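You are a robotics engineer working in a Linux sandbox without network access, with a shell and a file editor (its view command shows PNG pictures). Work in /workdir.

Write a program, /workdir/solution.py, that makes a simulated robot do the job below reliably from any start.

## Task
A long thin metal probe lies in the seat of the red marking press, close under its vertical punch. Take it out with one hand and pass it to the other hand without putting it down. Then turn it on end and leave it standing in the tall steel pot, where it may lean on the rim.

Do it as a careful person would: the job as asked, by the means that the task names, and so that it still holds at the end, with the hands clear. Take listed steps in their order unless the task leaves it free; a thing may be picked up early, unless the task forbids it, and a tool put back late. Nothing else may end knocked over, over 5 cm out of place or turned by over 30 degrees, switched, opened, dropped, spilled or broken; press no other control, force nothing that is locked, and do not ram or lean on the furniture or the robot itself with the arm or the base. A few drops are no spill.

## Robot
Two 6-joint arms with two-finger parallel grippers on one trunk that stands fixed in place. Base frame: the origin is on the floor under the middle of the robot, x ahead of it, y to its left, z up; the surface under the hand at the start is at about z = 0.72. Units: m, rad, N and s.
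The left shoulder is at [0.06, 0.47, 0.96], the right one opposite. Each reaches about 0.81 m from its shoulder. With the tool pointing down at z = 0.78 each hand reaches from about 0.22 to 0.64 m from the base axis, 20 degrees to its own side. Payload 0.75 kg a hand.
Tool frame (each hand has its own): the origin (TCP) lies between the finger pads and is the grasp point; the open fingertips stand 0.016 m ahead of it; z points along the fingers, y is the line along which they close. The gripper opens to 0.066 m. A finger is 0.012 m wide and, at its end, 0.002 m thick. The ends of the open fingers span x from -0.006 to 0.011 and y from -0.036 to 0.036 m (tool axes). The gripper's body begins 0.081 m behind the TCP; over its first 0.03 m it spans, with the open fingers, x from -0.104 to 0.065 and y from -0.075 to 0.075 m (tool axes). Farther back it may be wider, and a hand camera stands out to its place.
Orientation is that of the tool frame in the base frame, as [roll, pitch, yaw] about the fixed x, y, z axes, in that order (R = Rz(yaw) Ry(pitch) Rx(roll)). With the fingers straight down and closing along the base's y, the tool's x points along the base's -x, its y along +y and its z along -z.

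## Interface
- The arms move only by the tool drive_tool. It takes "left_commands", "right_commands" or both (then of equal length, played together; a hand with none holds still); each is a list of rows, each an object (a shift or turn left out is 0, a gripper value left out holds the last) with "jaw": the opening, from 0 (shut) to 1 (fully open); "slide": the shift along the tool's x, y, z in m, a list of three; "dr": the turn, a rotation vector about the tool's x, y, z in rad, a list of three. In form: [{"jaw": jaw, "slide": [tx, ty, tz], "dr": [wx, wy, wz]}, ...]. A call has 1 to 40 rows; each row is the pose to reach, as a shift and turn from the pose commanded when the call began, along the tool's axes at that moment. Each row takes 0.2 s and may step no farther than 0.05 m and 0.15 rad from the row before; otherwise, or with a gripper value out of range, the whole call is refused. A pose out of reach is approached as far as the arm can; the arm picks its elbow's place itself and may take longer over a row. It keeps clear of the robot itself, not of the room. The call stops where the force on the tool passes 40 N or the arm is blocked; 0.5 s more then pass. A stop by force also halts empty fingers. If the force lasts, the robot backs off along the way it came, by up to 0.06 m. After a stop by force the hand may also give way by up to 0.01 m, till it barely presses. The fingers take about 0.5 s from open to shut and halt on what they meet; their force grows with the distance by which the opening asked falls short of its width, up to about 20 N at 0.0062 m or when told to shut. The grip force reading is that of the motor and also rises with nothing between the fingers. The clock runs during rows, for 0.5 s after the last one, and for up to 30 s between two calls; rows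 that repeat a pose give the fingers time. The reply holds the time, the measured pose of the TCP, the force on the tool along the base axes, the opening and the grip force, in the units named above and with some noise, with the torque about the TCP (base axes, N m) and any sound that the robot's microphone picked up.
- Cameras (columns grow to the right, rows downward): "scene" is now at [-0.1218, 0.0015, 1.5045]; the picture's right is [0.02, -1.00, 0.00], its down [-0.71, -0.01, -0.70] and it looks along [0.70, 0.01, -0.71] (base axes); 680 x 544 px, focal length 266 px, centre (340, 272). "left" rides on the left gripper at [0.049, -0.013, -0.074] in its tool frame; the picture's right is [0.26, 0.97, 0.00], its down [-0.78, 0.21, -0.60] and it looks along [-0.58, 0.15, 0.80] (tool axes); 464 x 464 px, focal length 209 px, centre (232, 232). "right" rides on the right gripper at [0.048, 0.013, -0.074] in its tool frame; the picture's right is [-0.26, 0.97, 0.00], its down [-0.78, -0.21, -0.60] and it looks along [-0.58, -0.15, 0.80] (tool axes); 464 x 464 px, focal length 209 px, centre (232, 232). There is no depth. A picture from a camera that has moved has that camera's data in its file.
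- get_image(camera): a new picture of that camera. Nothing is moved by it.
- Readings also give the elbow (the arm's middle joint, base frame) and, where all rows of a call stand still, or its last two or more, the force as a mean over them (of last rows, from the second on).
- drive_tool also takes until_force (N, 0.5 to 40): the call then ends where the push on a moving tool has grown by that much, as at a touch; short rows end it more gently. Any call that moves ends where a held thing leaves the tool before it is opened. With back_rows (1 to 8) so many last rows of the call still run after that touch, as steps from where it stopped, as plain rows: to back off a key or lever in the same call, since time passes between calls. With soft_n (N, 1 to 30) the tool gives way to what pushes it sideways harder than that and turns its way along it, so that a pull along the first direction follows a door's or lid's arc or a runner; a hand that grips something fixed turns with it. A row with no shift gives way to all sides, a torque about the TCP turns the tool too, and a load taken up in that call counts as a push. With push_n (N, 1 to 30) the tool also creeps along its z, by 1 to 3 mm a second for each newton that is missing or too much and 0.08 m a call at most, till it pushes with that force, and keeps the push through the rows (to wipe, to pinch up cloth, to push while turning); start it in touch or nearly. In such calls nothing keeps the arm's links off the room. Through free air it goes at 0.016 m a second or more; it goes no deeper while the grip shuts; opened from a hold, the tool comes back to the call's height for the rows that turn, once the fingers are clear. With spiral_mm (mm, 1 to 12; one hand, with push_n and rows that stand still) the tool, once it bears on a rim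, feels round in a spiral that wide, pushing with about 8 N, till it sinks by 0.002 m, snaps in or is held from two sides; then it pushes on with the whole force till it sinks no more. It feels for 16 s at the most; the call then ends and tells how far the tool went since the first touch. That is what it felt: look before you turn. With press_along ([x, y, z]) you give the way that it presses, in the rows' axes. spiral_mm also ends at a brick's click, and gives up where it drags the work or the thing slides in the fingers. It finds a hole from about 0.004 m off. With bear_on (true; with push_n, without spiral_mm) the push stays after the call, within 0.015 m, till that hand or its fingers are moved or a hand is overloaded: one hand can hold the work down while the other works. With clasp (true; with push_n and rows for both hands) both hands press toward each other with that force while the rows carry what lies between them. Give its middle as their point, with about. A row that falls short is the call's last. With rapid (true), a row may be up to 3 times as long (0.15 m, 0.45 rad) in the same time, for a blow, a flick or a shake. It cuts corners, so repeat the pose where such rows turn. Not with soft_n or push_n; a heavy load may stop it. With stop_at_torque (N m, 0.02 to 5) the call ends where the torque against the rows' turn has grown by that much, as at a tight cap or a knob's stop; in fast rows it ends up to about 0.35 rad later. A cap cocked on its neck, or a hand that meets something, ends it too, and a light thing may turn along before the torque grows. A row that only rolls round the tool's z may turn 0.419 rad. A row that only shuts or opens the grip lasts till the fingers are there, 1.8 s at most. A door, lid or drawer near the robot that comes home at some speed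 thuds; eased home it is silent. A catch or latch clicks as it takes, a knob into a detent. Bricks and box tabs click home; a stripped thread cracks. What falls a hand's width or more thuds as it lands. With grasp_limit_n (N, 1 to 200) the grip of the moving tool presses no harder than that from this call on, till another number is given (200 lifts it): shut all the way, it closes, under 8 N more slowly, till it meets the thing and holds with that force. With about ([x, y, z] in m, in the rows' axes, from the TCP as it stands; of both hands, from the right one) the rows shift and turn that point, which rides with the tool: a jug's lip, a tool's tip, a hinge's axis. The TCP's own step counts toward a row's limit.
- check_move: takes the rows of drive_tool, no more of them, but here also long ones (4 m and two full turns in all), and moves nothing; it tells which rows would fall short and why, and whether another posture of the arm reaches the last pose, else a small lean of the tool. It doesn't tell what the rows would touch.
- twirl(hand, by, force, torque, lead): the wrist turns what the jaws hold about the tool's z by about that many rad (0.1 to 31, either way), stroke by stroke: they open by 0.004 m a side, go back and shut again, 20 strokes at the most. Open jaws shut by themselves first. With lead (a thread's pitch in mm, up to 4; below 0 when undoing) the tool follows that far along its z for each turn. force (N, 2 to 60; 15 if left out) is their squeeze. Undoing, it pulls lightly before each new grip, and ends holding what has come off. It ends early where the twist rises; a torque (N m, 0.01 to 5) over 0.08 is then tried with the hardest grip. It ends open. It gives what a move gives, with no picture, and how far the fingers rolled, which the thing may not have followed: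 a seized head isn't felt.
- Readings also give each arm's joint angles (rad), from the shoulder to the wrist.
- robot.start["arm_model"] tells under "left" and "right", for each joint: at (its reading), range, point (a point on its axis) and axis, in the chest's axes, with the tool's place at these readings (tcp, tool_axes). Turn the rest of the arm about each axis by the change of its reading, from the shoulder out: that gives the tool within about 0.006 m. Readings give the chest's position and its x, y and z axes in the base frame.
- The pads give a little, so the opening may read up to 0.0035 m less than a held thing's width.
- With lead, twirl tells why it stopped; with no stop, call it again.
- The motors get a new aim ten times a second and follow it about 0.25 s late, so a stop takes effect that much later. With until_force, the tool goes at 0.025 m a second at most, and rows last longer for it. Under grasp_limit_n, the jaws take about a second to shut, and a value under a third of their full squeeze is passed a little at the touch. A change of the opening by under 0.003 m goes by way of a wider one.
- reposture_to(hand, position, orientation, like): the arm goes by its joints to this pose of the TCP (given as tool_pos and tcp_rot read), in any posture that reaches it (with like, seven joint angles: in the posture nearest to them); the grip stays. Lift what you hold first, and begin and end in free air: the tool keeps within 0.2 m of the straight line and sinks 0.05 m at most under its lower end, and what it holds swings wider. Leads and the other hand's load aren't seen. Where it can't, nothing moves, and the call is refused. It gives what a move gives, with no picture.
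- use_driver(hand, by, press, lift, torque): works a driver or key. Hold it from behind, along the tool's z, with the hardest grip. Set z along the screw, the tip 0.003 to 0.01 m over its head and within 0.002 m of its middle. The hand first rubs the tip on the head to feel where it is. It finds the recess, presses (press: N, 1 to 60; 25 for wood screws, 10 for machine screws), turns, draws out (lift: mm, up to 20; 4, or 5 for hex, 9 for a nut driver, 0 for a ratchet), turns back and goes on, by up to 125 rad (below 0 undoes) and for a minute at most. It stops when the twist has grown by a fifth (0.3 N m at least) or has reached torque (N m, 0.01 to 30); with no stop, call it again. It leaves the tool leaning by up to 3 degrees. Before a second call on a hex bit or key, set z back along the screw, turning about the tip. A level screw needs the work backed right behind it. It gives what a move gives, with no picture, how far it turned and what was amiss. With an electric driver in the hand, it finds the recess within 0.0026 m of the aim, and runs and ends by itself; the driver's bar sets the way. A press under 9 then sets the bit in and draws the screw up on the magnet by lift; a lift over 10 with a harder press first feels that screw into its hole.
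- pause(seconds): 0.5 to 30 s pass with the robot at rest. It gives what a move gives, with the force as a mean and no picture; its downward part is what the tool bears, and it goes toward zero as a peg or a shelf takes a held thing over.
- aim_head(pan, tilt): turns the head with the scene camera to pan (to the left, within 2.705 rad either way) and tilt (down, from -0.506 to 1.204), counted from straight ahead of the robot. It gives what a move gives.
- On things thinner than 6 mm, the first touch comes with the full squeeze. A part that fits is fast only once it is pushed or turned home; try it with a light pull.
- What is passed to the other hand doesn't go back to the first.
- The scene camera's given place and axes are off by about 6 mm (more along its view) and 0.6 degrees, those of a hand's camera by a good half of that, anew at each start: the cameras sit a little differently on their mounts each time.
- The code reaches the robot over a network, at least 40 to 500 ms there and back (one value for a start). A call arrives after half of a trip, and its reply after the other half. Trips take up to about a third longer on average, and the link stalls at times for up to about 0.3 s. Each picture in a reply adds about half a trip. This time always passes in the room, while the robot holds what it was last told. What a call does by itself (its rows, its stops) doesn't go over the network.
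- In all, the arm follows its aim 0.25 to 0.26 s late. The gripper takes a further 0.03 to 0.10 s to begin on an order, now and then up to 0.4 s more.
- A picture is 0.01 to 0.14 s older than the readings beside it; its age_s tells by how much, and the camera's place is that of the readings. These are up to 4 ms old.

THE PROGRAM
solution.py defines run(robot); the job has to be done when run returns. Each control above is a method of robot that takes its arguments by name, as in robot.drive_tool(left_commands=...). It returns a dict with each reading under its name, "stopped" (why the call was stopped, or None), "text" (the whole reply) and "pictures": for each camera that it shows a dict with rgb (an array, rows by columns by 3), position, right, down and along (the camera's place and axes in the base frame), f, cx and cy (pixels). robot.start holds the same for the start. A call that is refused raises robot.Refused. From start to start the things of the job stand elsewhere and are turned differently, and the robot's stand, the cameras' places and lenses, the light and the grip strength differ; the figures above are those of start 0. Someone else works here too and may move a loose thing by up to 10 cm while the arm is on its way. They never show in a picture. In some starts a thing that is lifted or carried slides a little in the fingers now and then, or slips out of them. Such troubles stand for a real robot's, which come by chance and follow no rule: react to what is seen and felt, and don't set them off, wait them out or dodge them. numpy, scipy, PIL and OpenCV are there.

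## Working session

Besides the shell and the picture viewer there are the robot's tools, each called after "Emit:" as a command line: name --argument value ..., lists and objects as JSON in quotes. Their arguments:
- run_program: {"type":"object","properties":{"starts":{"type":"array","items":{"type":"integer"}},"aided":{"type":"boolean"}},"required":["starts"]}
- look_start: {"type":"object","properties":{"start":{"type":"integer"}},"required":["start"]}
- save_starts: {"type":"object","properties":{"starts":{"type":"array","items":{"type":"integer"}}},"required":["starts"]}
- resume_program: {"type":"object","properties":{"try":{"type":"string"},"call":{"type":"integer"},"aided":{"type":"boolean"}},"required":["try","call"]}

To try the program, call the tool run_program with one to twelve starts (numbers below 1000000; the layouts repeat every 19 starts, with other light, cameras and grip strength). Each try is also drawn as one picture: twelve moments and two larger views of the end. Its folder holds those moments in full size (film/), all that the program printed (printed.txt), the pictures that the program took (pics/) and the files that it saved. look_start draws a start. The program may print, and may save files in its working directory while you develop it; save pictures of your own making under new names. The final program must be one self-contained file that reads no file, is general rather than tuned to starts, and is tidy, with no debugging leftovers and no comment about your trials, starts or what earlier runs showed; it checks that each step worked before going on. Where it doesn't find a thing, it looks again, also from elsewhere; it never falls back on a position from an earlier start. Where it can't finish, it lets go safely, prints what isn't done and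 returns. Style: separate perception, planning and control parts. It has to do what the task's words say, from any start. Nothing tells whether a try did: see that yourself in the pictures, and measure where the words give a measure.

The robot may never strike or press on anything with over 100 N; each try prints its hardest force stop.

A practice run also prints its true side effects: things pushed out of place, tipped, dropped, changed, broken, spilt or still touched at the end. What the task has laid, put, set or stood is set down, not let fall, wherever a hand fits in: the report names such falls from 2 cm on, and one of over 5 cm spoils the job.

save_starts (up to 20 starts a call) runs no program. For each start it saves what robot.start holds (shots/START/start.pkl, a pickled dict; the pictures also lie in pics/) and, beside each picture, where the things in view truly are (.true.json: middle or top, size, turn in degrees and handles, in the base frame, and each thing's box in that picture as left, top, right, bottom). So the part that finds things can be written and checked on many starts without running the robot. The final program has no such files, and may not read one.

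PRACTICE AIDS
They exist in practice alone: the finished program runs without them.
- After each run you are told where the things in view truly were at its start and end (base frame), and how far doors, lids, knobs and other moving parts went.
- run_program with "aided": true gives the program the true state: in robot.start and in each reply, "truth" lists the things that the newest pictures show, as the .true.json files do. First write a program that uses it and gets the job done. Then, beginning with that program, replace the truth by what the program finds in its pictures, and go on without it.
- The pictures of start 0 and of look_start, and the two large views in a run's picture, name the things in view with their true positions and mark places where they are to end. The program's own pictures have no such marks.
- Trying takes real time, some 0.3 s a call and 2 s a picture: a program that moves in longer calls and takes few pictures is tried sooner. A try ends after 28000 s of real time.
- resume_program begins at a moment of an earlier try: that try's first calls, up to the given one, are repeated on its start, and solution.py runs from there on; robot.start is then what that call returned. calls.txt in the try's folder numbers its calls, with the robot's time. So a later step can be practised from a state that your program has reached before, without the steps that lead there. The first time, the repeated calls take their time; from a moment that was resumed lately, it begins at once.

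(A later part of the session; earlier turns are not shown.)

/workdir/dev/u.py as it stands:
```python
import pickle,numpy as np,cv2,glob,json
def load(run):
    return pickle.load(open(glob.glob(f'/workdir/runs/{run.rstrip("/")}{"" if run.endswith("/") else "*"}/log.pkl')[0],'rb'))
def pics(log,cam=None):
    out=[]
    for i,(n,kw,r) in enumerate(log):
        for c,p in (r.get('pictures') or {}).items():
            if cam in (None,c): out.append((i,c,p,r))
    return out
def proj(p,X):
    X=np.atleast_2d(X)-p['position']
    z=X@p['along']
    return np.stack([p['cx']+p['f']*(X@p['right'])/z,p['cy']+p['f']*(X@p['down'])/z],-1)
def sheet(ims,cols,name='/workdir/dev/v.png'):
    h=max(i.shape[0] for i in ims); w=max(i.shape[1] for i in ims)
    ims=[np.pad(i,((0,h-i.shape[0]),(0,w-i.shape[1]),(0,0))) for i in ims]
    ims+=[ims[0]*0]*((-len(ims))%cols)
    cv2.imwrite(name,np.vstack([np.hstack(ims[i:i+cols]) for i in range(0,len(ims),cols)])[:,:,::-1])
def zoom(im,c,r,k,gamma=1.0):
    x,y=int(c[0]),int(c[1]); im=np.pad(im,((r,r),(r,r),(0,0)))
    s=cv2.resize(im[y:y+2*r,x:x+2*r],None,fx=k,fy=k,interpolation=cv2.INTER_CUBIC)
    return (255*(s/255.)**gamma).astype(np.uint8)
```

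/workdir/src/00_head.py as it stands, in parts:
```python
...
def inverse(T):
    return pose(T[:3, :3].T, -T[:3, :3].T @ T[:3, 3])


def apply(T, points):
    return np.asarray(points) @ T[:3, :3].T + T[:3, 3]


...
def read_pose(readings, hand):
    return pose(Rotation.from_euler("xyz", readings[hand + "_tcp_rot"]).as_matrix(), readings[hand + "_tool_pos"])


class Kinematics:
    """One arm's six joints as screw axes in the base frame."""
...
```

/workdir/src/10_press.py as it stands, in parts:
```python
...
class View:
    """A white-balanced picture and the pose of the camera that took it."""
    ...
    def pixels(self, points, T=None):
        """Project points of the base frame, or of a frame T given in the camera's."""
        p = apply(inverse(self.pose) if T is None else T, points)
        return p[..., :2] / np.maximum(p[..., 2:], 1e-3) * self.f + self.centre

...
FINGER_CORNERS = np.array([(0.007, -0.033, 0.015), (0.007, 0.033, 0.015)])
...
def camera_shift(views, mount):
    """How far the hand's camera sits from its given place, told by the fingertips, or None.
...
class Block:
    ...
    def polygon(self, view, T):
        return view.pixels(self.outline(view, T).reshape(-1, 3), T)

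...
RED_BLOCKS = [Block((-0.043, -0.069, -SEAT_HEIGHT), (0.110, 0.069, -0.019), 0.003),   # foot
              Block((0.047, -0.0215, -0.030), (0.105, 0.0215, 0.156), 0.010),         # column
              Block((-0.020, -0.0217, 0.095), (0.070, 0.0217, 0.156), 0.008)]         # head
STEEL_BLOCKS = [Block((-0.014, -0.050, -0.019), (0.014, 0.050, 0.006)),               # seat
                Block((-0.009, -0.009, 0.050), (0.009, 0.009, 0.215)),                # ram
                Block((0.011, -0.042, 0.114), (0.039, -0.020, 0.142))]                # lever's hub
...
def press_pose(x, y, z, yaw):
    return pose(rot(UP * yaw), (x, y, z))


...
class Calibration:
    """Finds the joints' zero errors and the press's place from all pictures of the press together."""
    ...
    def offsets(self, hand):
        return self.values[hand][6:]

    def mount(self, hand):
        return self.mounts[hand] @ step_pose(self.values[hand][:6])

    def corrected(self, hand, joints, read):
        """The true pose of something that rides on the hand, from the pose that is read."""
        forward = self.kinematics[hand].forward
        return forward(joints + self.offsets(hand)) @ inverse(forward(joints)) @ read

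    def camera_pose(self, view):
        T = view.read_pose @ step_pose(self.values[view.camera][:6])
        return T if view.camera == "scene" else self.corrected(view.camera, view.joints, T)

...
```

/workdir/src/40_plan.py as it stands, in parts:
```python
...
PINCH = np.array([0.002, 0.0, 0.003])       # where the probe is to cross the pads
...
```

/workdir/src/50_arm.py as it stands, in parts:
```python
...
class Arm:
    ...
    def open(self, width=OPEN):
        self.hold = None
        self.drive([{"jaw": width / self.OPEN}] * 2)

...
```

Emit:
run_program --starts '[3,6,8,10,11,12,13,14,16,17,18,19]' --aided true

```text
start 3: the program ran to its end; ended at 120 s after 62 calls; force stops 0; side effects: none; picture: runs/008_start3/film.png
truly, at the start (base frame, m): metal probe middle [0.668, -0.223, 0.762], turned -135.0 degrees; steel pot middle [0.709, 0.216, 0.775], turned -74.0 degrees
truly, at the end (base frame, m): metal probe middle [0.69, 0.222, 0.816], turned -9.0 degrees; steel pot middle [0.709, 0.216, 0.775], turned -74.0 degrees
truly, parts that move: press lever turns from 0 (shut) to 85 (open) degrees: -0 at the start, -0 to -0 on the way, -0 at the end; press ram slides from 0 (shut) to 38 (open) mm: -0 at the start, -0 to -0 on the way, -0 at the end; air supply valve turns from 0 (shut) to 90 (open) degrees: 90 at the start, 90 to 90 on the way, 90 at the end; pressure knob turns from 0 (shut) to 180 (open) degrees: 90 at the start, 90 to 90 on the way, 90 at the end; clamp valve turns from 0 (shut) to 60 (open) degrees: 0 at the start, 0 to 0 on the way, 0 at the end; probe feed button slides from 0 (shut) to 4 (open) mm: -0 at the start, -0 to -0 on the way, -0 at the end; right bench drawer slides from 0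 (shut) to 340 (open) mm: 0 at the start, 0 to 0 on the way, 0 at the end; left bench drawer slides from 0 (shut) to 340 (open) mm: 0 at the start, 0 to 0 on the way, 0 at the end
Done: the probe stands in the pot.

start 6: the program ran to its end; ended at 139 s after 75 calls; force stops 0; side effects: none; picture: runs/008_start6/film.png
truly, at the start (base frame, m): metal probe middle [0.668, -0.223, 0.762], turned -135.0 degrees; steel pot middle [0.697, 0.214, 0.775], turned -34.0 degrees
truly, at the end (base frame, m): metal probe middle [0.677, 0.217, 0.815], turned -10.0 degrees; steel pot middle [0.697, 0.214, 0.775], turned -34.0 degrees
truly, parts that move: press lever turns from 0 (shut) to 85 (open) degrees: -0 at the start, -0 to -0 on the way, -0 at the end; press ram slides from 0 (shut) to 38 (open) mm: -0 at the start, -0 to -0 on the way, -0 at the end; air supply valve turns from 0 (shut) to 90 (open) degrees: 90 at the start, 90 to 90 on the way, 90 at the end; pressure knob turns from 0 (shut) to 180 (open) degrees: 90 at the start, 90 to 90 on the way, 90 at the end; clamp valve turns from 0 (shut) to 60 (open) degrees: 0 at the start, 0 to 0 on the way, 0 at the end; probe feed button slides from 0 (shut) to 4 (open) mm: -0 at the start, -0 to -0 on the way, -0 at the end; right bench drawer slides from 0 (shut) to 340 (open) mm: 0 at the start, 0 to 0 on the way, 0 at the end
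Done: the probe stands in the pot.

start 8: the program ran to its end; ended at 145 s after 65 calls; force stops 0; side effects: none; picture: runs/008_start8/film.png
truly, at the start (base frame, m): metal probe middle [0.68, -0.235, 0.762], turned -90.0 degrees; steel pot middle [0.483, 0.215, 0.775], turned 57.0 degrees; lid middle [0.715, 0.243, 0.863], turned -90.0 degrees; right bench drawer middle [0.382, -0.038, 0.603], slid to 0.0 (shut 0.0, open 0.34)
truly, at the end (base frame, m): metal probe middle [0.485, 0.234, 0.816], turned -90.0 degrees; steel pot middle [0.483, 0.215, 0.775], turned 57.0 degrees; spanner middle [0.385, 0.625, 0.725], turned -90.0 degrees; steel cup middle [0.335, 0.825, 0.745], turned -90.0 degrees; chip brush middle [0.533, 0.46, 0.727], turned -84.0 degrees
truly, parts that move: right bench drawer slides from 0 (shut) to 340 (open) mm: 0 at the start, 0 to 0 on the way, 0 at the end; emergency stop slides from 0 (shut) to 8 (open) mm: 0 at the start, 0 to 0 on the way, 0 at the end; spindle speed dial turns from 0 (shut) to 120 (open) degrees: 60 at the start, 60 to 60 on the way, 60 at the end; probe feed button slides from 0 (shut) to 4 (open) mm: -0 at the start, -0 to -0 on the way, -0 at the end; press ram slides from 0 (shut) to 38 (open) mm: -0 at the start, -0 to -0 on the way, -0 at the end; press lever turns from 0 (shut) to 85 (open) degrees: -0 at the start, -0 to -0 on the way, -0 at the end; clamp valve turns from 0 (shut) to 60 (open) degrees: 0 at the start, 0 to 0 on the way, 0 at the end; air supply valve turns from 0 (shut) to 90 (open) degrees: 90 at the start, 90 to 90 on the way, 90 at the end
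Done: the probe stands in the pot.

start 10: the program ran to its end; ended at 124 s after 63 calls; force stops 0; side effects: none; picture: runs/008_start10/film.png
truly, at the start (base frame, m): metal probe middle [0.63, -0.185, 0.762], turned -90.0 degrees; steel pot middle [0.48, 0.292, 0.775], turned 142.0 degrees; lid middle [0.665, 0.245, 0.863], turned -90.0 degrees
truly, at the end (base frame, m): metal probe middle [0.482, 0.311, 0.815], turned -92.0 degrees; steel pot middle [0.48, 0.292, 0.775], turned 142.0 degrees; spanner middle [0.335, 0.675, 0.725], turned -90.0 degrees; chip brush middle [0.483, 0.51, 0.727], turned -84.0 degrees; oilstone middle [0.56, 0.55, 0.731], turned -95.0 degrees; steel cup middle [0.285, 0.875, 0.745], turned -90.0 degrees
truly, parts that move: spindle speed dial turns from 0 (shut) to 120 (open) degrees: 60 at the start, 60 to 60 on the way, 60 at the end; emergency stop slides from 0 (shut) to 8 (open) mm: 0 at the start, 0 to 0 on the way, 0 at the end; probe feed button slides from 0 (shut) to 4 (open) mm: -0 at the start, -0 to -0 on the way, -0 at the end; clamp valve turns from 0 (shut) to 60 (open) degrees: 0 at the start, 0 to 0 on the way, 0 at the end; spindle stop button slides from 0 (shut) to 4 (open) mm: -0 at the start, -0 to -0 on the way, -0 at the end; spindle start button slides from 0 (shut) to 4 (open) mm: -0 at the start, -0 to -0 on the way, -0 at the end; press ram slides from 0 (shut) to 38 (open) mm: -0 at the start, -0 to -0 on the way, -0 at the end; press lever turns from 0 (shut) to 85 (open) degrees: -0 at the start, -0 to -0 on the way, -0 at the end
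Done: the probe stands in the pot.

start 11: the program ran to its end; ended at 126 s after 63 calls; force stops 0; side effects: none; picture: runs/008_start11/film.png
truly, at the start (base frame, m): metal probe middle [0.68, -0.335, 0.762], turned -90.0 degrees; steel pot middle [0.436, 0.118, 0.775], turned 136.0 degrees; press lever middle [0.684, -0.369, 1.01], turned to -0.0 degrees (shut 0.0, open 85.0); press ram middle [0.68, -0.335, 0.892], slid to -0.0 (shut 0.0, open 0.038)
truly, at the end (base frame, m): metal probe middle [0.437, 0.138, 0.816], turned -102.0 degrees; steel pot middle [0.436, 0.118, 0.775], turned 136.0 degrees; spanner middle [0.385, 0.525, 0.725], turned -90.0 degrees; steel cup middle [0.335, 0.725, 0.745], turned -90.0 degrees; press lever middle [0.684, -0.369, 1.01], turned to -0.0 degrees (shut 0.0, open 85.0)
truly, parts that move: press lever turns from 0 (shut) to 85 (open) degrees: -0 at the start, -0 to -0 on the way, -0 at the end; press ram slides from 0 (shut) to 38 (open) mm: -0 at the start, -0 to -0 on the way, -0 at the end; spindle stop button slides from 0 (shut) to 4 (open) mm: -0 at the start, -0 to -0 on the way, -0 at the end; emergency stop slides from 0 (shut) to 8 (open) mm: 0 at the start, 0 to 0 on the way, 0 at the end; spindle start button slides from 0 (shut) to 4 (open) mm: -0 at the start, -0 to -0 on the way, -0 at the end; spindle speed dial turns from 0 (shut) to 120 (open) degrees: 60 at the start, 60 to 60 on the way, 60 at the end; probe feed button slides from 0 (shut) to 4 (open) mm: -0 at the start, -0 to -0 on the way, -0 at the end; air supply valve turns from 0 (shut) to 90 (open) degrees: 90 at the start, 90 to 90 on the way, 90 at the end
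Done: the probe stands in the pot.

start 12: the program ran to its end; ended at 169 s after 99 calls; force stops 0; side effects: none; picture: runs/008_start12/film.png
truly, at the start (base frame, m): metal probe middle [0.58, -0.335, 0.762], turned -90.0 degrees; steel pot middle [0.372, 0.07, 0.775], turned 81.0 degrees; press lever middle [0.584, -0.369, 1.01], turned to -0.0 degrees (shut 0.0, open 85.0); press ram middle [0.58, -0.335, 0.892], slid to -0.0 (shut 0.0, open 0.038); lid middle [0.615, 0.013, 0.863], turned -90.0 degrees; oil bottle middle [0.615, 0.013, 0.794], turned -90.0 degrees; collet middle [0.6, 0.083, 0.738], turned -90.0 degrees
truly, at the end (base frame, m): metal probe middle [0.375, 0.09, 0.815], turned -103.0 degrees; steel pot middle [0.372, 0.07, 0.775], turned 81.0 degrees; spanner middle [0.285, 0.525, 0.725], turned -90.0 degrees; steel cup middle [0.235, 0.725, 0.745], turned -90.0 degrees; press lever middle [0.584, -0.369, 1.01], turned to -0.0 degrees (shut 0.0, open 85.0); chip brush middle [0.433, 0.36, 0.727], turned -84.0 degrees; oilstone middle [0.51, 0.4, 0.731], turned -95.0 degrees; press ram middle [0.58, -0.335, 0.892], slid to -0.0 (shut 0.0, open 0.038); probe rest middle [0.545, 0.67, 0.736], turned -90.0 degrees
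truly, parts that move: press lever turns from 0 (shut) to 85 (open) degrees: -0 at the start, -0 to -0 on the way, -0 at the end; press ram slides from 0 (shut) to 38 (open) mm: -0 at the start, -0 to -0 on the way, -0 at the end; emergency stop slides from 0 (shut) to 8 (open) mm: 0 at the start, 0 to 0 on the way, 0 at the end; spindle stop button slides from 0 (shut) to 4 (open) mm: -0 at the start, -0 to -0 on the way, -0 at the end; spindle start button slides from 0 (shut) to 4 (open) mm: -0 at the start, -0 to -0 on the way, -0 at the end; probe feed button slides from 0 (shut) to 4 (open) mm: -0 at the start, -0 to -0 on the way, -0 at the end; spindle speed dial turns from 0 (shut) to 120 (open) degrees: 60 at the start, 60 to 60 on the way, 60 at the end; clamp valve turns from 0 (shut) to 60 (open) degrees: 0 at the start, 0 to 0 on the way, 0 at the end
Setback: the right hand missed the probe.
Setback: the right hand missed the probe.
Done: the probe stands in the pot.

start 13: the program ran to its end; ended at 337 s after 182 calls; force stops 3, the hardest at 40 N; side effects: none; picture: runs/008_start13/film.png
truly, at the start (base frame, m): metal probe middle [0.68, -0.235, 0.762], turned -90.0 degrees; steel pot middle [0.43, 0.202, 0.775], turned -28.0 degrees; lid middle [0.715, -0.013, 0.863], turned -90.0 degrees; right bench drawer middle [0.382, -0.038, 0.603], slid to 0.0 (shut 0.0, open 0.34)
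truly, at the end (base frame, m): metal probe middle [0.435, 0.221, 0.815], turned -105.0 degrees; steel pot middle [0.43, 0.202, 0.775], turned -28.0 degrees; spanner middle [0.385, 0.625, 0.725], turned -90.0 degrees; steel cup middle [0.335, 0.825, 0.745], turned -90.0 degrees; chip brush middle [0.533, 0.46, 0.727], turned -84.0 degrees
truly, parts that move: right bench drawer slides from 0 (shut) to 340 (open) mm: 0 at the start, 0 to 0 on the way, 0 at the end; emergency stop slides from 0 (shut) to 8 (open) mm: 0 at the start, 0 to 0 on the way, 0 at the end; spindle speed dial turns from 0 (shut) to 120 (open) degrees: 60 at the start, 60 to 60 on the way, 60 at the end; spindle stop button slides from 0 (shut) to 4 (open) mm: -0 at the start, -0 to -0 on the way, -0 at the end; press ram slides from 0 (shut) to 38 (open) mm: -0 at the start, -0 to -0 on the way, -0 at the end; press lever turns from 0 (shut) to 85 (open) degrees: -0 at the start, -0 to -0 on the way, -0 at the end; clamp valve turns from 0 (shut) to 60 (open) degrees: 0 at the start, 0 to 0 on the way, 0 at the end; probe feed button slides from 0 (shut) to 4 (open) mm: -0 at the start, -0 to -0 on the way, -0 at the end
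Setback: the right hand missed the probe.
   [stopped] 47 95.7 stopped in row 1 (right hand): the force on the tool passed its limit at 40 N (the readings are from after the stop); the commanded pose is now the measured one
Setback: the right arm was stopped: stopped in row 1 (right hand): the force on the tool passed its limit at 40 N (the readings are from after the stop); the commanded pose is now the measured one.
   [stopped] 63 121.0 stopped in row 1 (right hand): the force on the tool passed its limit at 40 N (the readings are from after the stop); the commanded pose is now the measured one
Setback: the right arm was stopped: stopped in row 1 (right hand): the force on the tool passed its limit at 40 N (the readings are from after the stop); the commanded pose is now the measured one.
Setback: the right hand missed the probe.
Setback: the right hand missed the probe.
Setback: the right hand missed the probe.
   [stopped] 127 225.8 stopped in row 1 (right hand): the force on the tool passed its limit at 40 N (the readings are from after the stop); the commanded pose is now the measured one
Setback: the right arm was stopped: stopped in row 1 (right hand): the force on the tool passed its limit at 40 N (the readings are from after the stop); the commanded pose is now the measured one.
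Done: the probe stands in the pot.

start 14: the program ran to its end; ended at 122 s after 65 calls; force stops 0; side effects: none; picture: runs/008_start14/film.png
truly, at the start (base frame, m): metal probe middle [0.68, -0.235, 0.762], turned -90.0 degrees; steel pot middle [0.416, 0.095, 0.775], turned 101.0 degrees; press lever middle [0.684, -0.269, 1.01], turned to -0.0 degrees (shut 0.0, open 85.0); lid middle [0.715, 0.16, 0.863], turned -90.0 degrees; press ram middle [0.68, -0.235, 0.892], slid to -0.0 (shut 0.0, open 0.038); oil bottle middle [0.715, 0.16, 0.794], turned -90.0 degrees; right bench drawer middle [0.382, -0.038, 0.603], slid to 0.0 (shut 0.0, open 0.34)
truly, at the end (base frame, m): metal probe middle [0.421, 0.114, 0.815], turned -104.0 degrees; steel pot middle [0.416, 0.095, 0.775], turned 101.0 degrees; spanner middle [0.385, 0.625, 0.725], turned -90.0 degrees; steel cup middle [0.335, 0.825, 0.745], turned -90.0 degrees; chip brush middle [0.533, 0.46, 0.727], turned -84.0 degrees; oilstone middle [0.61, 0.5, 0.731], turned -95.0 degrees
truly, parts that move: press lever turns from 0 (shut) to 85 (open) degrees: -0 at the start, -0 to -0 on the way, -0 at the end; press ram slides from 0 (shut) to 38 (open) mm: -0 at the start, -0 to -0 on the way, -0 at the end; right bench drawer slides from 0 (shut) to 340 (open) mm: 0 at the start, 0 to 0 on the way, 0 at the end; emergency stop slides from 0 (shut) to 8 (open) mm: 0 at the start, 0 to 0 on the way, 0 at the end; spindle speed dial turns from 0 (shut) to 120 (open) degrees: 60 at the start, 60 to 60 on the way, 60 at the end; spindle stop button slides from 0 (shut) to 4 (open) mm: -0 at the start, -0 to -0 on the way, -0 at the end; spindle start button slides from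 0 (shut) to 4 (open) mm: -0 at the start, -0 to -0 on the way, -0 at the end; probe feed button slides from 0 (shut) to 4 (open) mm: -0 at the start, -0 to -0 on the way, -0 at the end
Done: the probe stands in the pot.

start 16: the program ran to its end; ended at 129 s after 64 calls; force stops 0; side effects: none; picture: runs/008_start16/film.png
truly, at the start (base frame, m): metal probe middle [0.68, -0.335, 0.762], turned -90.0 degrees; steel pot middle [0.43, 0.127, 0.775], turned 174.0 degrees; lid middle [0.617, -0.025, 0.863], turned -90.0 degrees; oil bottle middle [0.617, -0.025, 0.794], turned -90.0 degrees; collet middle [0.602, 0.045, 0.738], turned -90.0 degrees; collet middle [0.602, 0.152, 0.741], turned -90.0 degrees; collet middle [0.602, 0.188, 0.741], turned -90.0 degrees; collet rack middle [0.602, 0.17, 0.731], turned -90.0 degrees; collet middle [0.602, 0.225, 0.741], turned -90.0 degrees; chip brush middle [0.533, 0.36, 0.727], turned -84.0 degrees
truly, at the end (base frame, m): metal probe middle [0.437, 0.145, 0.815], turned -104.0 degrees; steel pot middle [0.43, 0.127, 0.775], turned 174.0 degrees; spanner middle [0.385, 0.525, 0.725], turned -90.0 degrees; steel cup middle [0.335, 0.725, 0.745], turned -90.0 degrees; press lever middle [0.684, -0.369, 1.01], turned to -0.0 degrees (shut 0.0, open 85.0)
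truly, parts that move: press lever turns from 0 (shut) to 85 (open) degrees: -0 at the start, -0 to -0 on the way, -0 at the end; spindle stop button slides from 0 (shut) to 4 (open) mm: -0 at the start, -0 to -0 on the way, -0 at the end; spindle start button slides from 0 (shut) to 4 (open) mm: -0 at the start, -0 to -0 on the way, -0 at the end; emergency stop slides from 0 (shut) to 8 (open) mm: 0 at the start, 0 to 0 on the way, 0 at the end; spindle speed dial turns from 0 (shut) to 120 (open) degrees: 60 at the start, 60 to 60 on the way, 60 at the end; clamp valve turns from 0 (shut) to 60 (open) degrees: 0 at the start, 0 to 0 on the way, 0 at the end; probe feed button slides from 0 (shut) to 4 (open) mm: -0 at the start, -0 to -0 on the way, -0 at the end; press ram slides from 0 (shut) to 38 (open) mm: -0 at the start, -0 to -0 on the way, -0 at the end
Done: the probe stands in the pot.

start 17: the program ran to its end; ended at 143 s after 63 calls; force stops 0; side effects: none; picture: runs/008_start17/film.png
truly, at the start (base frame, m): metal probe middle [0.68, -0.235, 0.762], turned -90.0 degrees; steel pot middle [0.382, 0.162, 0.775], turned 12.0 degrees; lid middle [0.715, 0.182, 0.863], turned -90.0 degrees
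truly, at the end (base frame, m): metal probe middle [0.383, 0.181, 0.816], turned -100.0 degrees; steel pot middle [0.382, 0.162, 0.775], turned 12.0 degrees; spanner middle [0.385, 0.625, 0.725], turned -90.0 degrees; chip brush middle [0.533, 0.46, 0.727], turned -84.0 degrees; steel cup middle [0.335, 0.825, 0.745], turned -90.0 degrees; oilstone middle [0.61, 0.5, 0.731], turned -95.0 degrees
truly, parts that move: emergency stop slides from 0 (shut) to 8 (open) mm: 0 at the start, 0 to 0 on the way, 0 at the end; spindle speed dial turns from 0 (shut) to 120 (open) degrees: 60 at the start, 60 to 60 on the way, 60 at the end; spindle stop button slides from 0 (shut) to 4 (open) mm: -0 at the start, -0 to -0 on the way, -0 at the end; probe feed button slides from 0 (shut) to 4 (open) mm: -0 at the start, -0 to -0 on the way, -0 at the end; press ram slides from 0 (shut) to 38 (open) mm: -0 at the start, -0 to -0 on the way, -0 at the end; press lever turns from 0 (shut) to 85 (open) degrees: -0 at the start, -0 to -0 on the way, -0 at the end; right bench drawer slides from 0 (shut) to 340 (open) mm: 0 at the start, 0 to 0 on the way, 0 at the end; clamp valve turns from 0 (shut) to 60 (open) degrees: 0 at the start, 0 to 0 on the way, 0 at the end
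Done: the probe stands in the pot.

start 18: the program ran to its end; ended at 121 s after 64 calls; force stops 0; side effects: none; picture: runs/008_start18/film.png
truly, at the start (base frame, m): metal probe middle [0.63, -0.185, 0.762], turned -90.0 degrees; steel pot middle [0.375, 0.219, 0.775], turned 149.0 degrees; press lever middle [0.634, -0.219, 1.01], turned to -0.0 degrees (shut 0.0, open 85.0); press ram middle [0.63, -0.185, 0.892], slid to -0.0 (shut 0.0, open 0.038); lid middle [0.665, 0.065, 0.863], turned -90.0 degrees; oil bottle middle [0.665, 0.065, 0.794], turned -90.0 degrees
truly, at the end (base frame, m): metal probe middle [0.381, 0.238, 0.815], turned -106.0 degrees; steel pot middle [0.375, 0.219, 0.775], turned 149.0 degrees; spanner middle [0.335, 0.675, 0.725], turned -90.0 degrees; chip brush middle [0.483, 0.51, 0.727], turned -84.0 degrees; oilstone middle [0.56, 0.55, 0.731], turned -95.0 degrees; steel cup middle [0.285, 0.875, 0.745], turned -90.0 degrees
truly, parts that move: press lever turns from 0 (shut) to 85 (open) degrees: -0 at the start, -0 to -0 on the way, -0 at the end; press ram slides from 0 (shut) to 38 (open) mm: -0 at the start, -0 to -0 on the way, -0 at the end; left bench drawer slides from 0 (shut) to 340 (open) mm: 0 at the start, 0 to 0 on the way, 0 at the end; spindle speed dial turns from 0 (shut) to 120 (open) degrees: 60 at the start, 60 to 60 on the way, 60 at the end; emergency stop slides from 0 (shut) to 8 (open) mm: 0 at the start, 0 to 0 on the way, 0 at the end; probe feed button slides from 0 (shut) to 4 (open) mm: -0 at the start, -0 to -0 on the way, -0 at the end; clamp valve turns from 0 (shut) to 60 (open) degrees: 0 at the start, 0 to 0 on the way, 0 at the end; spindle stop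 button slides from 0 (shut) to 4 (open) mm: -0 at the start, -0 to -0 on the way, -0 at the end
Done: the probe stands in the pot.

start 19: the program ran to its end; ended at 128 s after 65 calls; force stops 0; side effects: none; picture: runs/008_start19/film.png
truly, at the start (base frame, m): metal probe middle [0.63, -0.185, 0.762], turned -90.0 degrees; steel pot middle [0.477, 0.102, 0.775], turned -72.0 degrees; lid middle [0.665, 0.018, 0.863], turned -90.0 degrees; oil bottle middle [0.665, 0.018, 0.794], turned -90.0 degrees; collet middle [0.65, 0.088, 0.738], turned -90.0 degrees; collet middle [0.65, 0.195, 0.741], turned -90.0 degrees; collet middle [0.65, 0.232, 0.741], turned -90.0 degrees; press ram middle [0.63, -0.185, 0.892], slid to -0.0 (shut 0.0, open 0.038); collet rack middle [0.65, 0.213, 0.731], turned -90.0 degrees; press lever middle [0.634, -0.219, 1.01], turned to -0.0 degrees (shut 0.0, open 85.0); collet middle [0.65, 0.268, 0.741], turned -90.0 degrees
truly, at the end (base frame, m): metal probe middle [0.477, 0.121, 0.816], turned -90.0 degrees; steel pot middle [0.477, 0.102, 0.775], turned -72.0 degrees; spanner middle [0.335, 0.675, 0.725], turned -90.0 degrees; chip brush middle [0.483, 0.51, 0.727], turned -84.0 degrees; oilstone middle [0.56, 0.55, 0.731], turned -95.0 degrees
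truly, parts that move: press ram slides from 0 (shut) to 38 (open) mm: -0 at the start, -0 to -0 on the way, -0 at the end; press lever turns from 0 (shut) to 85 (open) degrees: -0 at the start, -0 to -0 on the way, -0 at the end; left bench drawer slides from 0 (shut) to 340 (open) mm: 0 at the start, 0 to 0 on the way, 0 at the end; spindle speed dial turns from 0 (shut) to 120 (open) degrees: 60 at the start, 60 to 60 on the way, 60 at the end; emergency stop slides from 0 (shut) to 8 (open) mm: 0 at the start, 0 to 0 on the way, 0 at the end; probe feed button slides from 0 (shut) to 4 (open) mm: -0 at the start, -0 to -0 on the way, -0 at the end; clamp valve turns from 0 (shut) to 60 (open) degrees: 0 at the start, 0 to 0 on the way, 0 at the end; spindle stop button slides from 0 (shut) to 4 (open) mm: -0 at the start, -0 to -0 on the way, -0 at the end
Done: the probe stands in the pot.
```

```bash
cd /workdir/dev && cat > d.py <<'E'
# views and states of a logged run
import sys,pickle,os
exec(''.join(open('/workdir/src/'+f).read() for f in sorted(os.listdir('/workdir/src')) if f[:2] in ('00','10','20','30','40')))
from u import *
np.set_printoptions(linewidth=220,suppress=True,precision=3)
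class Run:
    def __init__(s,run):
        s.L=L=load(run+'/'); st=L[0][2]; s.name=run
        s.K={h:Kinematics(st,h) for h in('left','right')}
        s.M={h:inverse(read_pose(st,h))@View(h,st['pictures'][h]).pose for h in s.K}
    def cal(s,i):
        C=Calibration(s.K,s.M); C.values=s.L[min(i,len(s.L)-1)][2]['_state']['values']; return C
    def read(s,i):
        while 'left_tool_pos' not in s.L[i][2]: i-=1
        return s.L[i][2]
    def state(s,i): return s.L[min(i,len(s.L)-1)][2]['_state']
    def where(s,i): return '/'.join(w for w in s.state(i)['where'] if w not in('run','advance','drive','follow','__init__'))
    def joints(s,i,h): return np.array(s.read(i)[h+'_joint angles'])[Kinematics.JOINTS]
    def tool(s,i,h,j=None): return s.cal(j or i+1).corrected(h,s.joints(i,h),read_pose(s.read(i),h))
    def view(s,i,j=None):
        (c,p),=s.L[i][2]['pictures'].items()
        v=View(c,p,None if c=='scene' else s.joints(i,c),c=='scene' or s.read(i)[c+'_grip_width']>0.06)
        v.pose=s.cal(j or i+1).camera_pose(v); v.i=i; v.raw=p['rgb']; v.truth={t['name']:t for t in s.L[i][2].get('truth',[])}
        return v
    def shots(s,key=''): return [i for i,(n,k,r) in enumerate(s.L) if n=='get_image' and key in s.where(i)]
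    def truth(s,name):
        return [(i,t) for i,(n,k,r) in enumerate(s.L) for t in r.get('truth',[]) if t['name']==name]
def runs(*pre): return [Run(d) for d in sorted(os.listdir('/workdir/runs'),key=lambda d:(d[:3],int(d.split('start')[1].split('_')[0]))) if d[:3] in pre]
E
cat > t21.py <<'E'
from d import *
R=Run(sys.argv[1]); h=sys.argv[2]
t=R.truth('metal probe')[0][1]; W=press_pose(*t['centre'],np.radians(t['yaw']+90))
for i in range(int(sys.argv[3]),int(sys.argv[4])):
    n,k,r=R.L[i]; rd=R.read(i); C=R.cal(i+1); T=R.tool(i,h)
    print(i,R.where(i),'pinch',(apply(inverse(C.press),apply(T,PINCH))*1000).round(1),'w',rd[h+'_grip_width'],'F',rd[h+'_force'],'press err',((C.press-W)[:3,3]*1000).round(1),np.degrees(C.offsets(h)).round(1) if n=='get_image' else '')
E
python t21.py 008_start12 right 17 66; echo; python t21.py 008_start13 right 17 52
```

```text
17 survey/calibrate/travel/swing pinch [-112.5 -125.6  176.5] w 0.0661 F [1.1, 1.4, 6.9] press err [-5.1  0.1  0.2] 
18 survey/calibrate/look pinch [-110.  -123.3  174. ] w 0.0661 F [1.1, 1.4, 6.9] press err [-0.7  2.   1.1] [-0.7  0.6  0.6  3.6 -4.1 -0.7]
19 take_out/travel/swing pinch [-182.8 -108.4  267. ] w 0.0661 F [-12.2, 2.1, -6.4] press err [-0.7  2.   1.1] 
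20 take_out/travel/swing pinch [  -0.5 -152.4  147.4] w 0.0661 F [-17.1, 4.8, -0.8] press err [-0.7  2.   1.1] 
21 take_out/look pinch [  -5.6 -153.3  143.4] w 0.0661 F [-17.1, 4.8, -0.8] press err [5.9 4.6 1.9] [-0.4  1.5 -0.3  3.7 -4.2 -1.4]
22 take_out/glide pinch [  -0.8 -138.5   75.7] w 0.0661 F [3.6, -1.4, 5.1] press err [5.9 4.6 1.9] 
23 take_out/look pinch [  -1.2 -137.9   75.9] w 0.0661 F [3.6, -1.4, 5.1] press err [6.1 4.5 1.9] [-0.4  1.4 -0.3  3.6 -4.2 -1.4]
24 take_out/open pinch [  -1.3 -137.2   73.7] w 0.0299 F [-7.0, 2.1, 2.6] press err [6.1 4.5 1.9] 
25 take_out/glide pinch [   2.2 -102.8   23.9] w 0.0299 F [4.1, -1.3, 5.3] press err [6.1 4.5 1.9] 
26 take_out/glide pinch [ -0.4 -81.8   0.3] w 0.0299 F [5.0, -1.8, 3.7] press err [6.1 4.5 1.9] 
27 take_out/shut_on pinch [ -0.5 -81.4  -0.5] w 0.0 F [-3.1, 0.7, 4.4] press err [6.1 4.5 1.9] 
28 step_back/open pinch [ -0.6 -81.3  -0.7] w 0.0 F [-3.4, -0.4, 4.2] press err [6.1 4.5 1.9] 
29 step_back/open pinch [ -1.9 -80.9  -3.1] w 0.0299 F [7.3, -1.3, 1.9] press err [6.1 4.5 1.9] 
30 step_back/glide pinch [  -0.8 -131.1   76.6] w 0.0299 F [0.4, 2.1, -7.3] press err [6.1 4.5 1.9] 
31 step_back/open pinch [  -0.5 -131.9   79.7] w 0.0661 F [0.5, 0.3, -6.5] press err [6.1 4.5 1.9] 
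32 take_out/travel/swing pinch [   0.1 -151.3  147.9] w 0.0661 F [1.4, 1.3, -6.9] press err [6.1 4.5 1.9] 
33 take_out/look pinch [  -0.7 -151.2  147.7] w 0.0661 F [1.4, 1.3, -6.9] press err [6.8 4.6 2.1] [-0.3  1.5 -0.4  3.6 -4.1 -1.5]
34 take_out/glide pinch [  -0.3 -137.7   78.5] w 0.0661 F [4.5, -3.2, 4.4] press err [6.8 4.6 2.1] 
35 take_out/look pinch [  -0.3 -137.5   78.6] w 0.0661 F [4.5, -3.2, 4.4] press err [6.8 4.6 2.2] [-0.3  1.4 -0.4  3.5 -4.1 -1.5]
36 take_out/open pinch [  -0.6 -136.9   77.8] w 0.0299 F [-2.3, -0.5, 3.5] press err [6.8 4.6 2.2] 
37 take_out/glide pinch [  0.6 -99.4  21.8] w 0.0299 F [5.3, -1.9, 4.2] press err [6.8 4.6 2.2] 
38 take_out/glide pinch [  0.5 -80.3   0.9] w 0.0299 F [4.4, -1.8, 4.1] press err [6.8 4.6 2.2] 
39 take_out/shut_on pinch [  0.3 -79.8  -0.1] w 0.0 F [-2.3, -0.3, 3.6] press err [6.8 4.6 2.2] 
40 step_back/open pinch [  0.2 -79.8  -0.2] w 0.0 F [-3.0, -0.2, 4.2] press err [6.8 4.6 2.2] 
41 step_back/open pinch [ -0.1 -79.2  -0.5] w 0.0299 F [3.1, -2.0, 3.5] press err [6.8 4.6 2.2] 
42 step_back/glide pinch [   0.1 -129.6   76.9] w 0.0299 F [-1.2, 0.9, -7.4] press err [6.8 4.6 2.2] 
43 step_back/open pinch [  -0.  -130.8   77.6] w 0.0661 F [8.2, -1.8, -7.3] press err [6.8 4.6 2.2] 
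44 take_out/travel/swing pinch [  -0.3 -151.7  150.4] w 0.0661 F [-1.7, 0.6, -7.3] press err [6.8 4.6 2.2] 
45 take_out/look pinch [  -0.7 -151.7  150.4] w 0.0661 F [-1.7, 0.6, -7.3] press err [7.1 4.6 2.3] [-0.3  1.5 -0.5  3.5 -4.1 -1.5]
46 take_out/glide pinch [  -0.2 -136.5   77.1] w 0.0661 F [3.3, -1.8, 5.2] press err [7.1 4.6 2.3] 
47 take_out/look pinch [  -0.2 -136.4   77.2] w 0.0661 F [3.3, -1.8, 5.2] press err [7.  4.5 2.3] [-0.3  1.4 -0.4  3.5 -4.1 -1.5]
48 take_out/open pinch [   0.2 -135.5   76.1] w 0.0299 F [0.3, -0.4, 4.2] press err [7.  4.5 2.3] 
49 take_out/glide pinch [   0.5 -103.1   22.8] w 0.0299 F [2.9, -1.8, 4.0] press err [7.  4.5 2.3] 
50 take_out/glide pinch [ -0.4 -80.7  -0.6] w 0.0299 F [2.8, -1.8, 4.2] press err [7.  4.5 2.3] 
51 take_out/shut_on pinch [ -0.8 -80.2  -1. ] w 0.0026 F [1.4, -1.1, 3.5] press err [7.  4.5 2.3] 
52 take_out/glide pinch [ -1.  -80.5  14.2] w 0.0026 F [15.8, -1.9, -9.5] press err [7.  4.5 2.3] 
53 take_out/glide pinch [-49.8 -97.   19.7] w 0.0026 F [17.5, -3.8, -8.3] press err [7.  4.5 2.3] 
54 take_out/glide pinch [-139.2  -97.9  159. ] w 0.0026 F [15.2, -2.6, -4.0] press err [7.  4.5 2.3] 
55 hand_over/offer/travel/swing pinch [-220.9  209.8  203.4] w 0.0026 F [9.5, 3.8, -3.8] press err [7.  4.5 2.3] 
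56 hand_over/offer/travel/swing pinch [-221.1  210.4  205.2] w 0.0026 F [8.8, 3.8, -2.7] press err [7.  4.5 2.3] 
57 hand_over/offer/travel/swing pinch [-221.3  210.4  205.3] w 0.0026 F [8.4, 2.9, -2.7] press err [7.  4.5 2.3] 
58 hand_over/offer/look pinch [-221.3  210.4  205.3] w 0.0026 F [8.4, 2.9, -2.7] press err [7.  4.5 2.3] [-0.3  1.4 -0.4  3.5 -4.1 -1.5]
59 hand_over/offer/travel/swing pinch [-221.4  210.5  205.7] w 0.0026 F [7.3, 4.2, -2.7] press err [7.  4.5 2.3] 
60 hand_over/offer/look pinch [-221.4  210.5  205.7] w 0.0026 F [7.3, 4.2, -2.7] press err [7.  4.5 2.3] [-0.3  1.4 -0.4  3.5 -4.1 -1.5]
61 hand_over/glide pinch [-221.3  210.6  205.9] w 0.0026 F [6.8, 3.2, -3.2] press err [7.  4.5 2.3] 
62 hand_over/settle pinch [-221.3  210.7  206. ] w 0.0026 F [7.7, 3.1, -2.5] press err [7.  4.5 2.3] 
63 hand_over/shut_on pinch [-221.3  210.6  206.3] w 0.0026 F [7.3, 3.1, -3.5] press err [7.  4.5 2.3] 
64 hand_over/open pinch [-221.4  210.9  206.9] w 0.0658 F [3.6, 2.4, -3.0] press err [7.  4.5 2.3] 
65 hand_over/glide pinch [-209.9  160.7  263.7] w 0.0658 F [-0.6, 1.5, -8.5] press err [7.  4.5 2.3] 

17 survey/calibrate/travel/swing pinch [ -97.1 -139.4  181.1] w 0.0659 F [13.2, 3.4, -1.4] press err [-4.6 -4.2  0.1] 
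18 survey/calibrate/look pinch [-105.4 -148.7  185.1] w 0.0659 F [13.2, 3.4, -1.4] press err [5.  4.3 0.1] [-1.5 -0.4 -0.   5.  -1.2  0.9]
19 take_out/travel/swing pinch [ -72.7 -141.2  138.1] w 0.0659 F [-17.9, 0.0, 0.0] press err [5.  4.3 0.1] 
20 take_out/travel/swing pinch [ -40.6 -148.6  144.6] w 0.0659 F [-19.9, 2.5, 1.6] press err [5.  4.3 0.1] 
21 take_out/look pinch [ -41.5 -150.6  144.2] w 0.0659 F [-19.9, 2.5, 1.6] press err [6.2 4.8 0.1] [-1.6 -0.3  0.   5.3 -1.5  0.4]
22 take_out/glide pinch [ -34.2 -134.6   69.1] w 0.0659 F [-18.7, -0.6, 4.6] press err [6.2 4.8 0.1] 
23 take_out/look pinch [ -34.5 -133.7   68.3] w 0.0659 F [-18.7, -0.6, 4.6] press err [ 5.9  4.  -0.1] [-1.6 -0.3  0.1  5.  -1.7  0.5]
24 take_out/open pinch [ -33.6 -133.2   67.9] w 0.03 F [-18.9, 0.5, 3.9] press err [ 5.9  4.  -0.1] 
25 take_out/glide pinch [-13.2 -99.1  17.4] w 0.03 F [-21.1, -1.5, 8.1] press err [ 5.9  4.  -0.1] 
26 take_out/glide pinch [  1.  -83.    1.8] w 0.03 F [-25.9, -4.7, 10.6] press err [ 5.9  4.  -0.1] 
27 take_out/settle pinch [  2.2 -83.2   1.9] w 0.03 F [6.0, -5.0, 7.2] press err [ 5.9  4.  -0.1] 
28 take_out/settle pinch [  2.4 -83.5   1.6] w 0.03 F [11.5, -7.1, 9.8] press err [ 5.9  4.  -0.1] 
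29 take_out/settle pinch [  2.4 -83.1   1.7] w 0.0296 F [-13.8, -8.2, 12.3] press err [ 5.9  4.  -0.1] 
30 take_out/settle pinch [  2.2 -83.1   1.7] w 0.0296 F [15.3, -6.7, 8.1] press err [ 5.9  4.  -0.1] 
31 take_out/shut_on pinch [  1.2 -79.   -0.1] w 0.0007 F [3.4, -3.9, 6.4] press err [ 5.9  4.  -0.1] 
32 step_back/open pinch [  1.3 -78.9  -0.1] w 0.0007 F [3.4, -4.5, 6.6] press err [ 5.9  4.  -0.1] 
33 step_back/open pinch [  3.8 -79.8   3.8] w 0.0281 F [1.5, -3.5, 7.8] press err [ 5.9  4.  -0.1] 
34 step_back/glide pinch [ -36.7 -112.    64.6] w 0.03 F [21.8, 1.8, -8.8] press err [ 5.9  4.  -0.1] 
35 step_back/open pinch [ -38.6 -111.9   64.2] w 0.0659 F [22.7, -0.7, -7.5] press err [ 5.9  4.  -0.1] 
36 take_out/travel/swing pinch [ -42.1 -142.4  144. ] w 0.0659 F [19.9, -0.6, -6.0] press err [ 5.9  4.  -0.1] 
37 take_out/look pinch [ -43.1 -143.3  145. ] w 0.0659 F [19.9, -0.6, -6.0] press err [7.2 4.4 0.1] [-1.7 -0.4  0.1  5.3 -1.7 -0. ]
38 take_out/glide pinch [ -35.2 -135.5   73.8] w 0.0659 F [-19.7, -0.5, 4.9] press err [7.2 4.4 0.1] 
39 take_out/look pinch [ -35.1 -135.    73.5] w 0.0659 F [-19.7, -0.5, 4.9] press err [ 6.7  3.9 -0. ] [-1.6 -0.4  0.2  5.1 -1.8  0. ]
40 take_out/open pinch [ -34.4 -135.1   73.5] w 0.03 F [-15.7, -0.2, 4.7] press err [ 6.7  3.9 -0. ] 
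41 take_out/glide pinch [ -12.1 -100.6   17.2] w 0.03 F [-21.7, -1.2, 7.3] press err [ 6.7  3.9 -0. ] 
42 take_out/glide pinch [  1.1 -83.4   2.6] w 0.03 F [-25.2, -5.5, 11.6] press err [ 6.7  3.9 -0. ] 
43 take_out/settle pinch [  2.2 -83.6   2.5] w 0.03 F [-16.9, -6.2, 12.0] press err [ 6.7  3.9 -0. ] 
44 take_out/settle pinch [  2.5 -83.5   2.5] w 0.0296 F [-24.1, -7.0, 12.5] press err [ 6.7  3.9 -0. ] 
45 take_out/settle pinch [  2.5 -83.8   2.2] w 0.03 F [9.2, -9.8, 11.8] press err [ 6.7  3.9 -0. ] 
46 take_out/settle pinch [  2.4 -83.7   2.2] w 0.0296 F [-0.5, -10.6, 13.8] press err [ 6.7  3.9 -0. ] 
47 take_out/shut_on pinch [  2.  -82.7  -0.4] w 0.0174 F [-3.9, 0.2, 0.5] press err [ 6.7  3.9 -0. ] 
48 step_back/open pinch [  1.2 -82.9  -0.7] w 0.0174 F [-11.6, 0.1, 1.1] press err [ 6.7  3.9 -0. ] 
49 step_back/open pinch [  3.1 -84.8   1.9] w 0.0303 F [4.0, -1.1, -0.6] press err [ 6.7  3.9 -0. ] 
50 step_back/glide pinch [ -31.2 -126.7   70. ] w 0.0303 F [21.9, 0.8, -9.3] press err [ 6.7  3.9 -0. ] 
51 step_back/open pinch [ -31.8 -127.    69.8] w 0.0655 F [15.5, 0.4, -8.9] press err [ 6.7  3.9 -0. ] 
```

View /workdir/runs/008_start13/film.png

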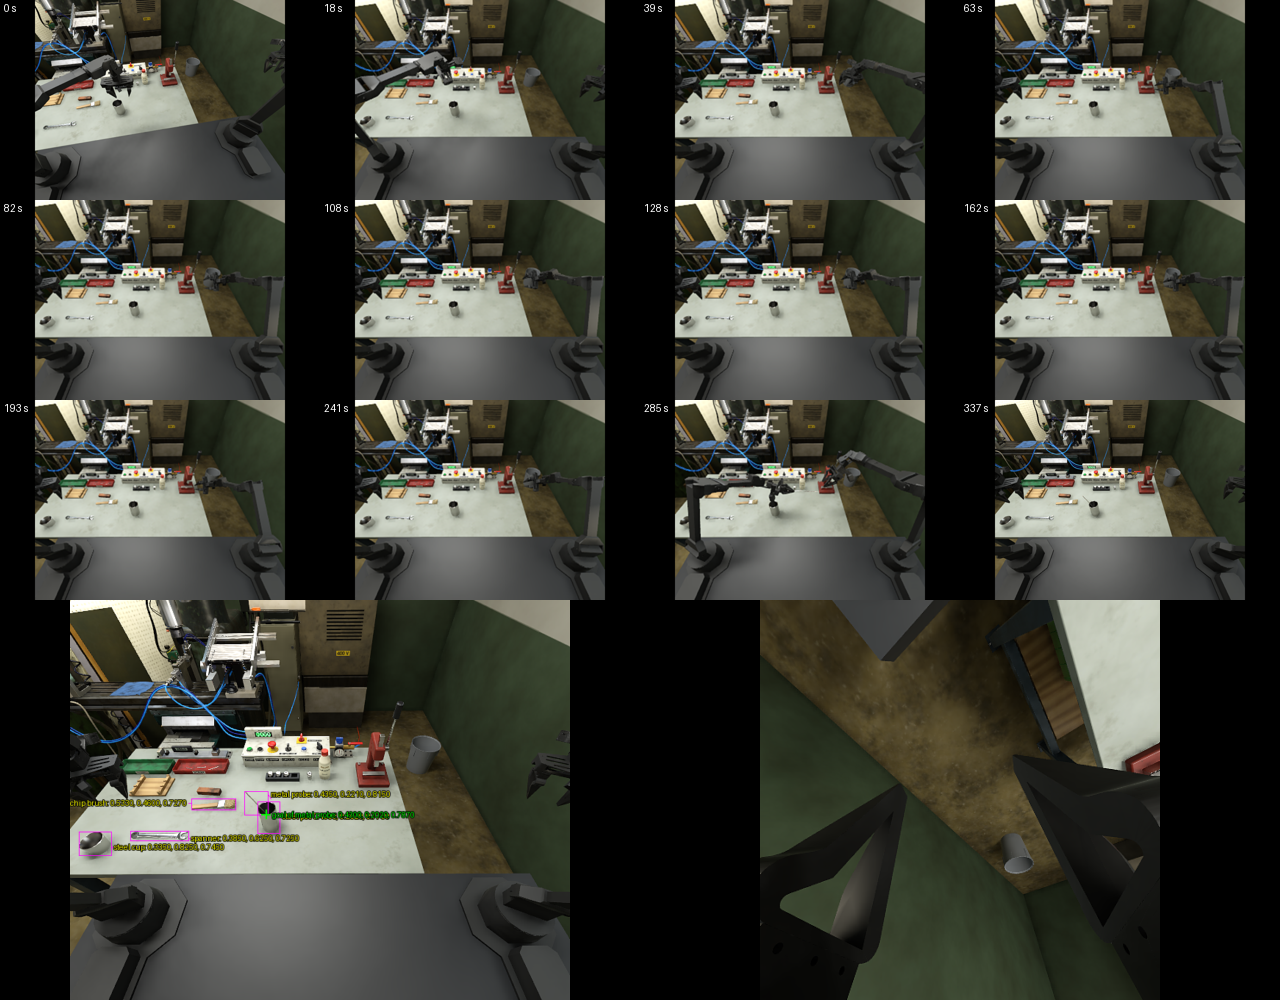

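```bash
cd /workdir/dev && cat > t22.py <<'E'
from d import *
ims=[]
for name in sys.argv[1:]:
    R=Run(name)
    S=[i for i in R.shots() if 'right' in R.L[i][2]['pictures']][:4]
    C=R.cal(S[-1]+1)
    print(name,'mount',C.values['right'][:6]*[57,57,57,1e3,1e3,1e3],'shift',camera_shift([R.view(i) for i in S[:2]],R.M['right']), camera_shift([R.view(i) for i in S],R.M['right']))
    for i in S:
        v=R.view(i,S[-1]+1); im=cv2.resize((255*(v.raw/255.)**0.7).astype(np.uint8),None,fx=1,fy=1); T=inverse(v.pose)@C.press
        for b in RED_BLOCKS+STEEL_BLOCKS[:1]: cv2.polylines(im,[(b.polygon(v,T)*16).astype(np.int32)],True,(0,255,0),1,cv2.LINE_AA,4)
        for p in v.pixels(apply(C.press,[(0,-.0995,0),(0,-.06,0)])): cv2.circle(im,tuple(p.round().astype(int).tolist()),2,(0,255,255),-1)
        for p in v.pixels(FINGER_CORNERS,inverse(C.mount('right'))): cv2.circle(im,tuple(p.round().astype(int).tolist()),2,(255,255,0),-1)
        ims.append(im)
sheet(ims,4)
E
python t22.py 008_start12 008_start13 008_start14
```

```text
008_start12 mount [ 0.042 -0.063  0.113 -5.82   5.237 -8.056] shift [-0.005  0.006 -0.009] [-0.002  0.002  0.002]
008_start13 mount [-0.131  0.074  0.064  0.271 -1.168 -2.103] shift None [ 0.003 -0.003 -0.006]
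008_start14 mount [ 0.027 -0.073  0.13   3.889 -0.053 -1.492] shift [ 0.004  0.    -0.002] [ 0.004  0.    -0.002]
```

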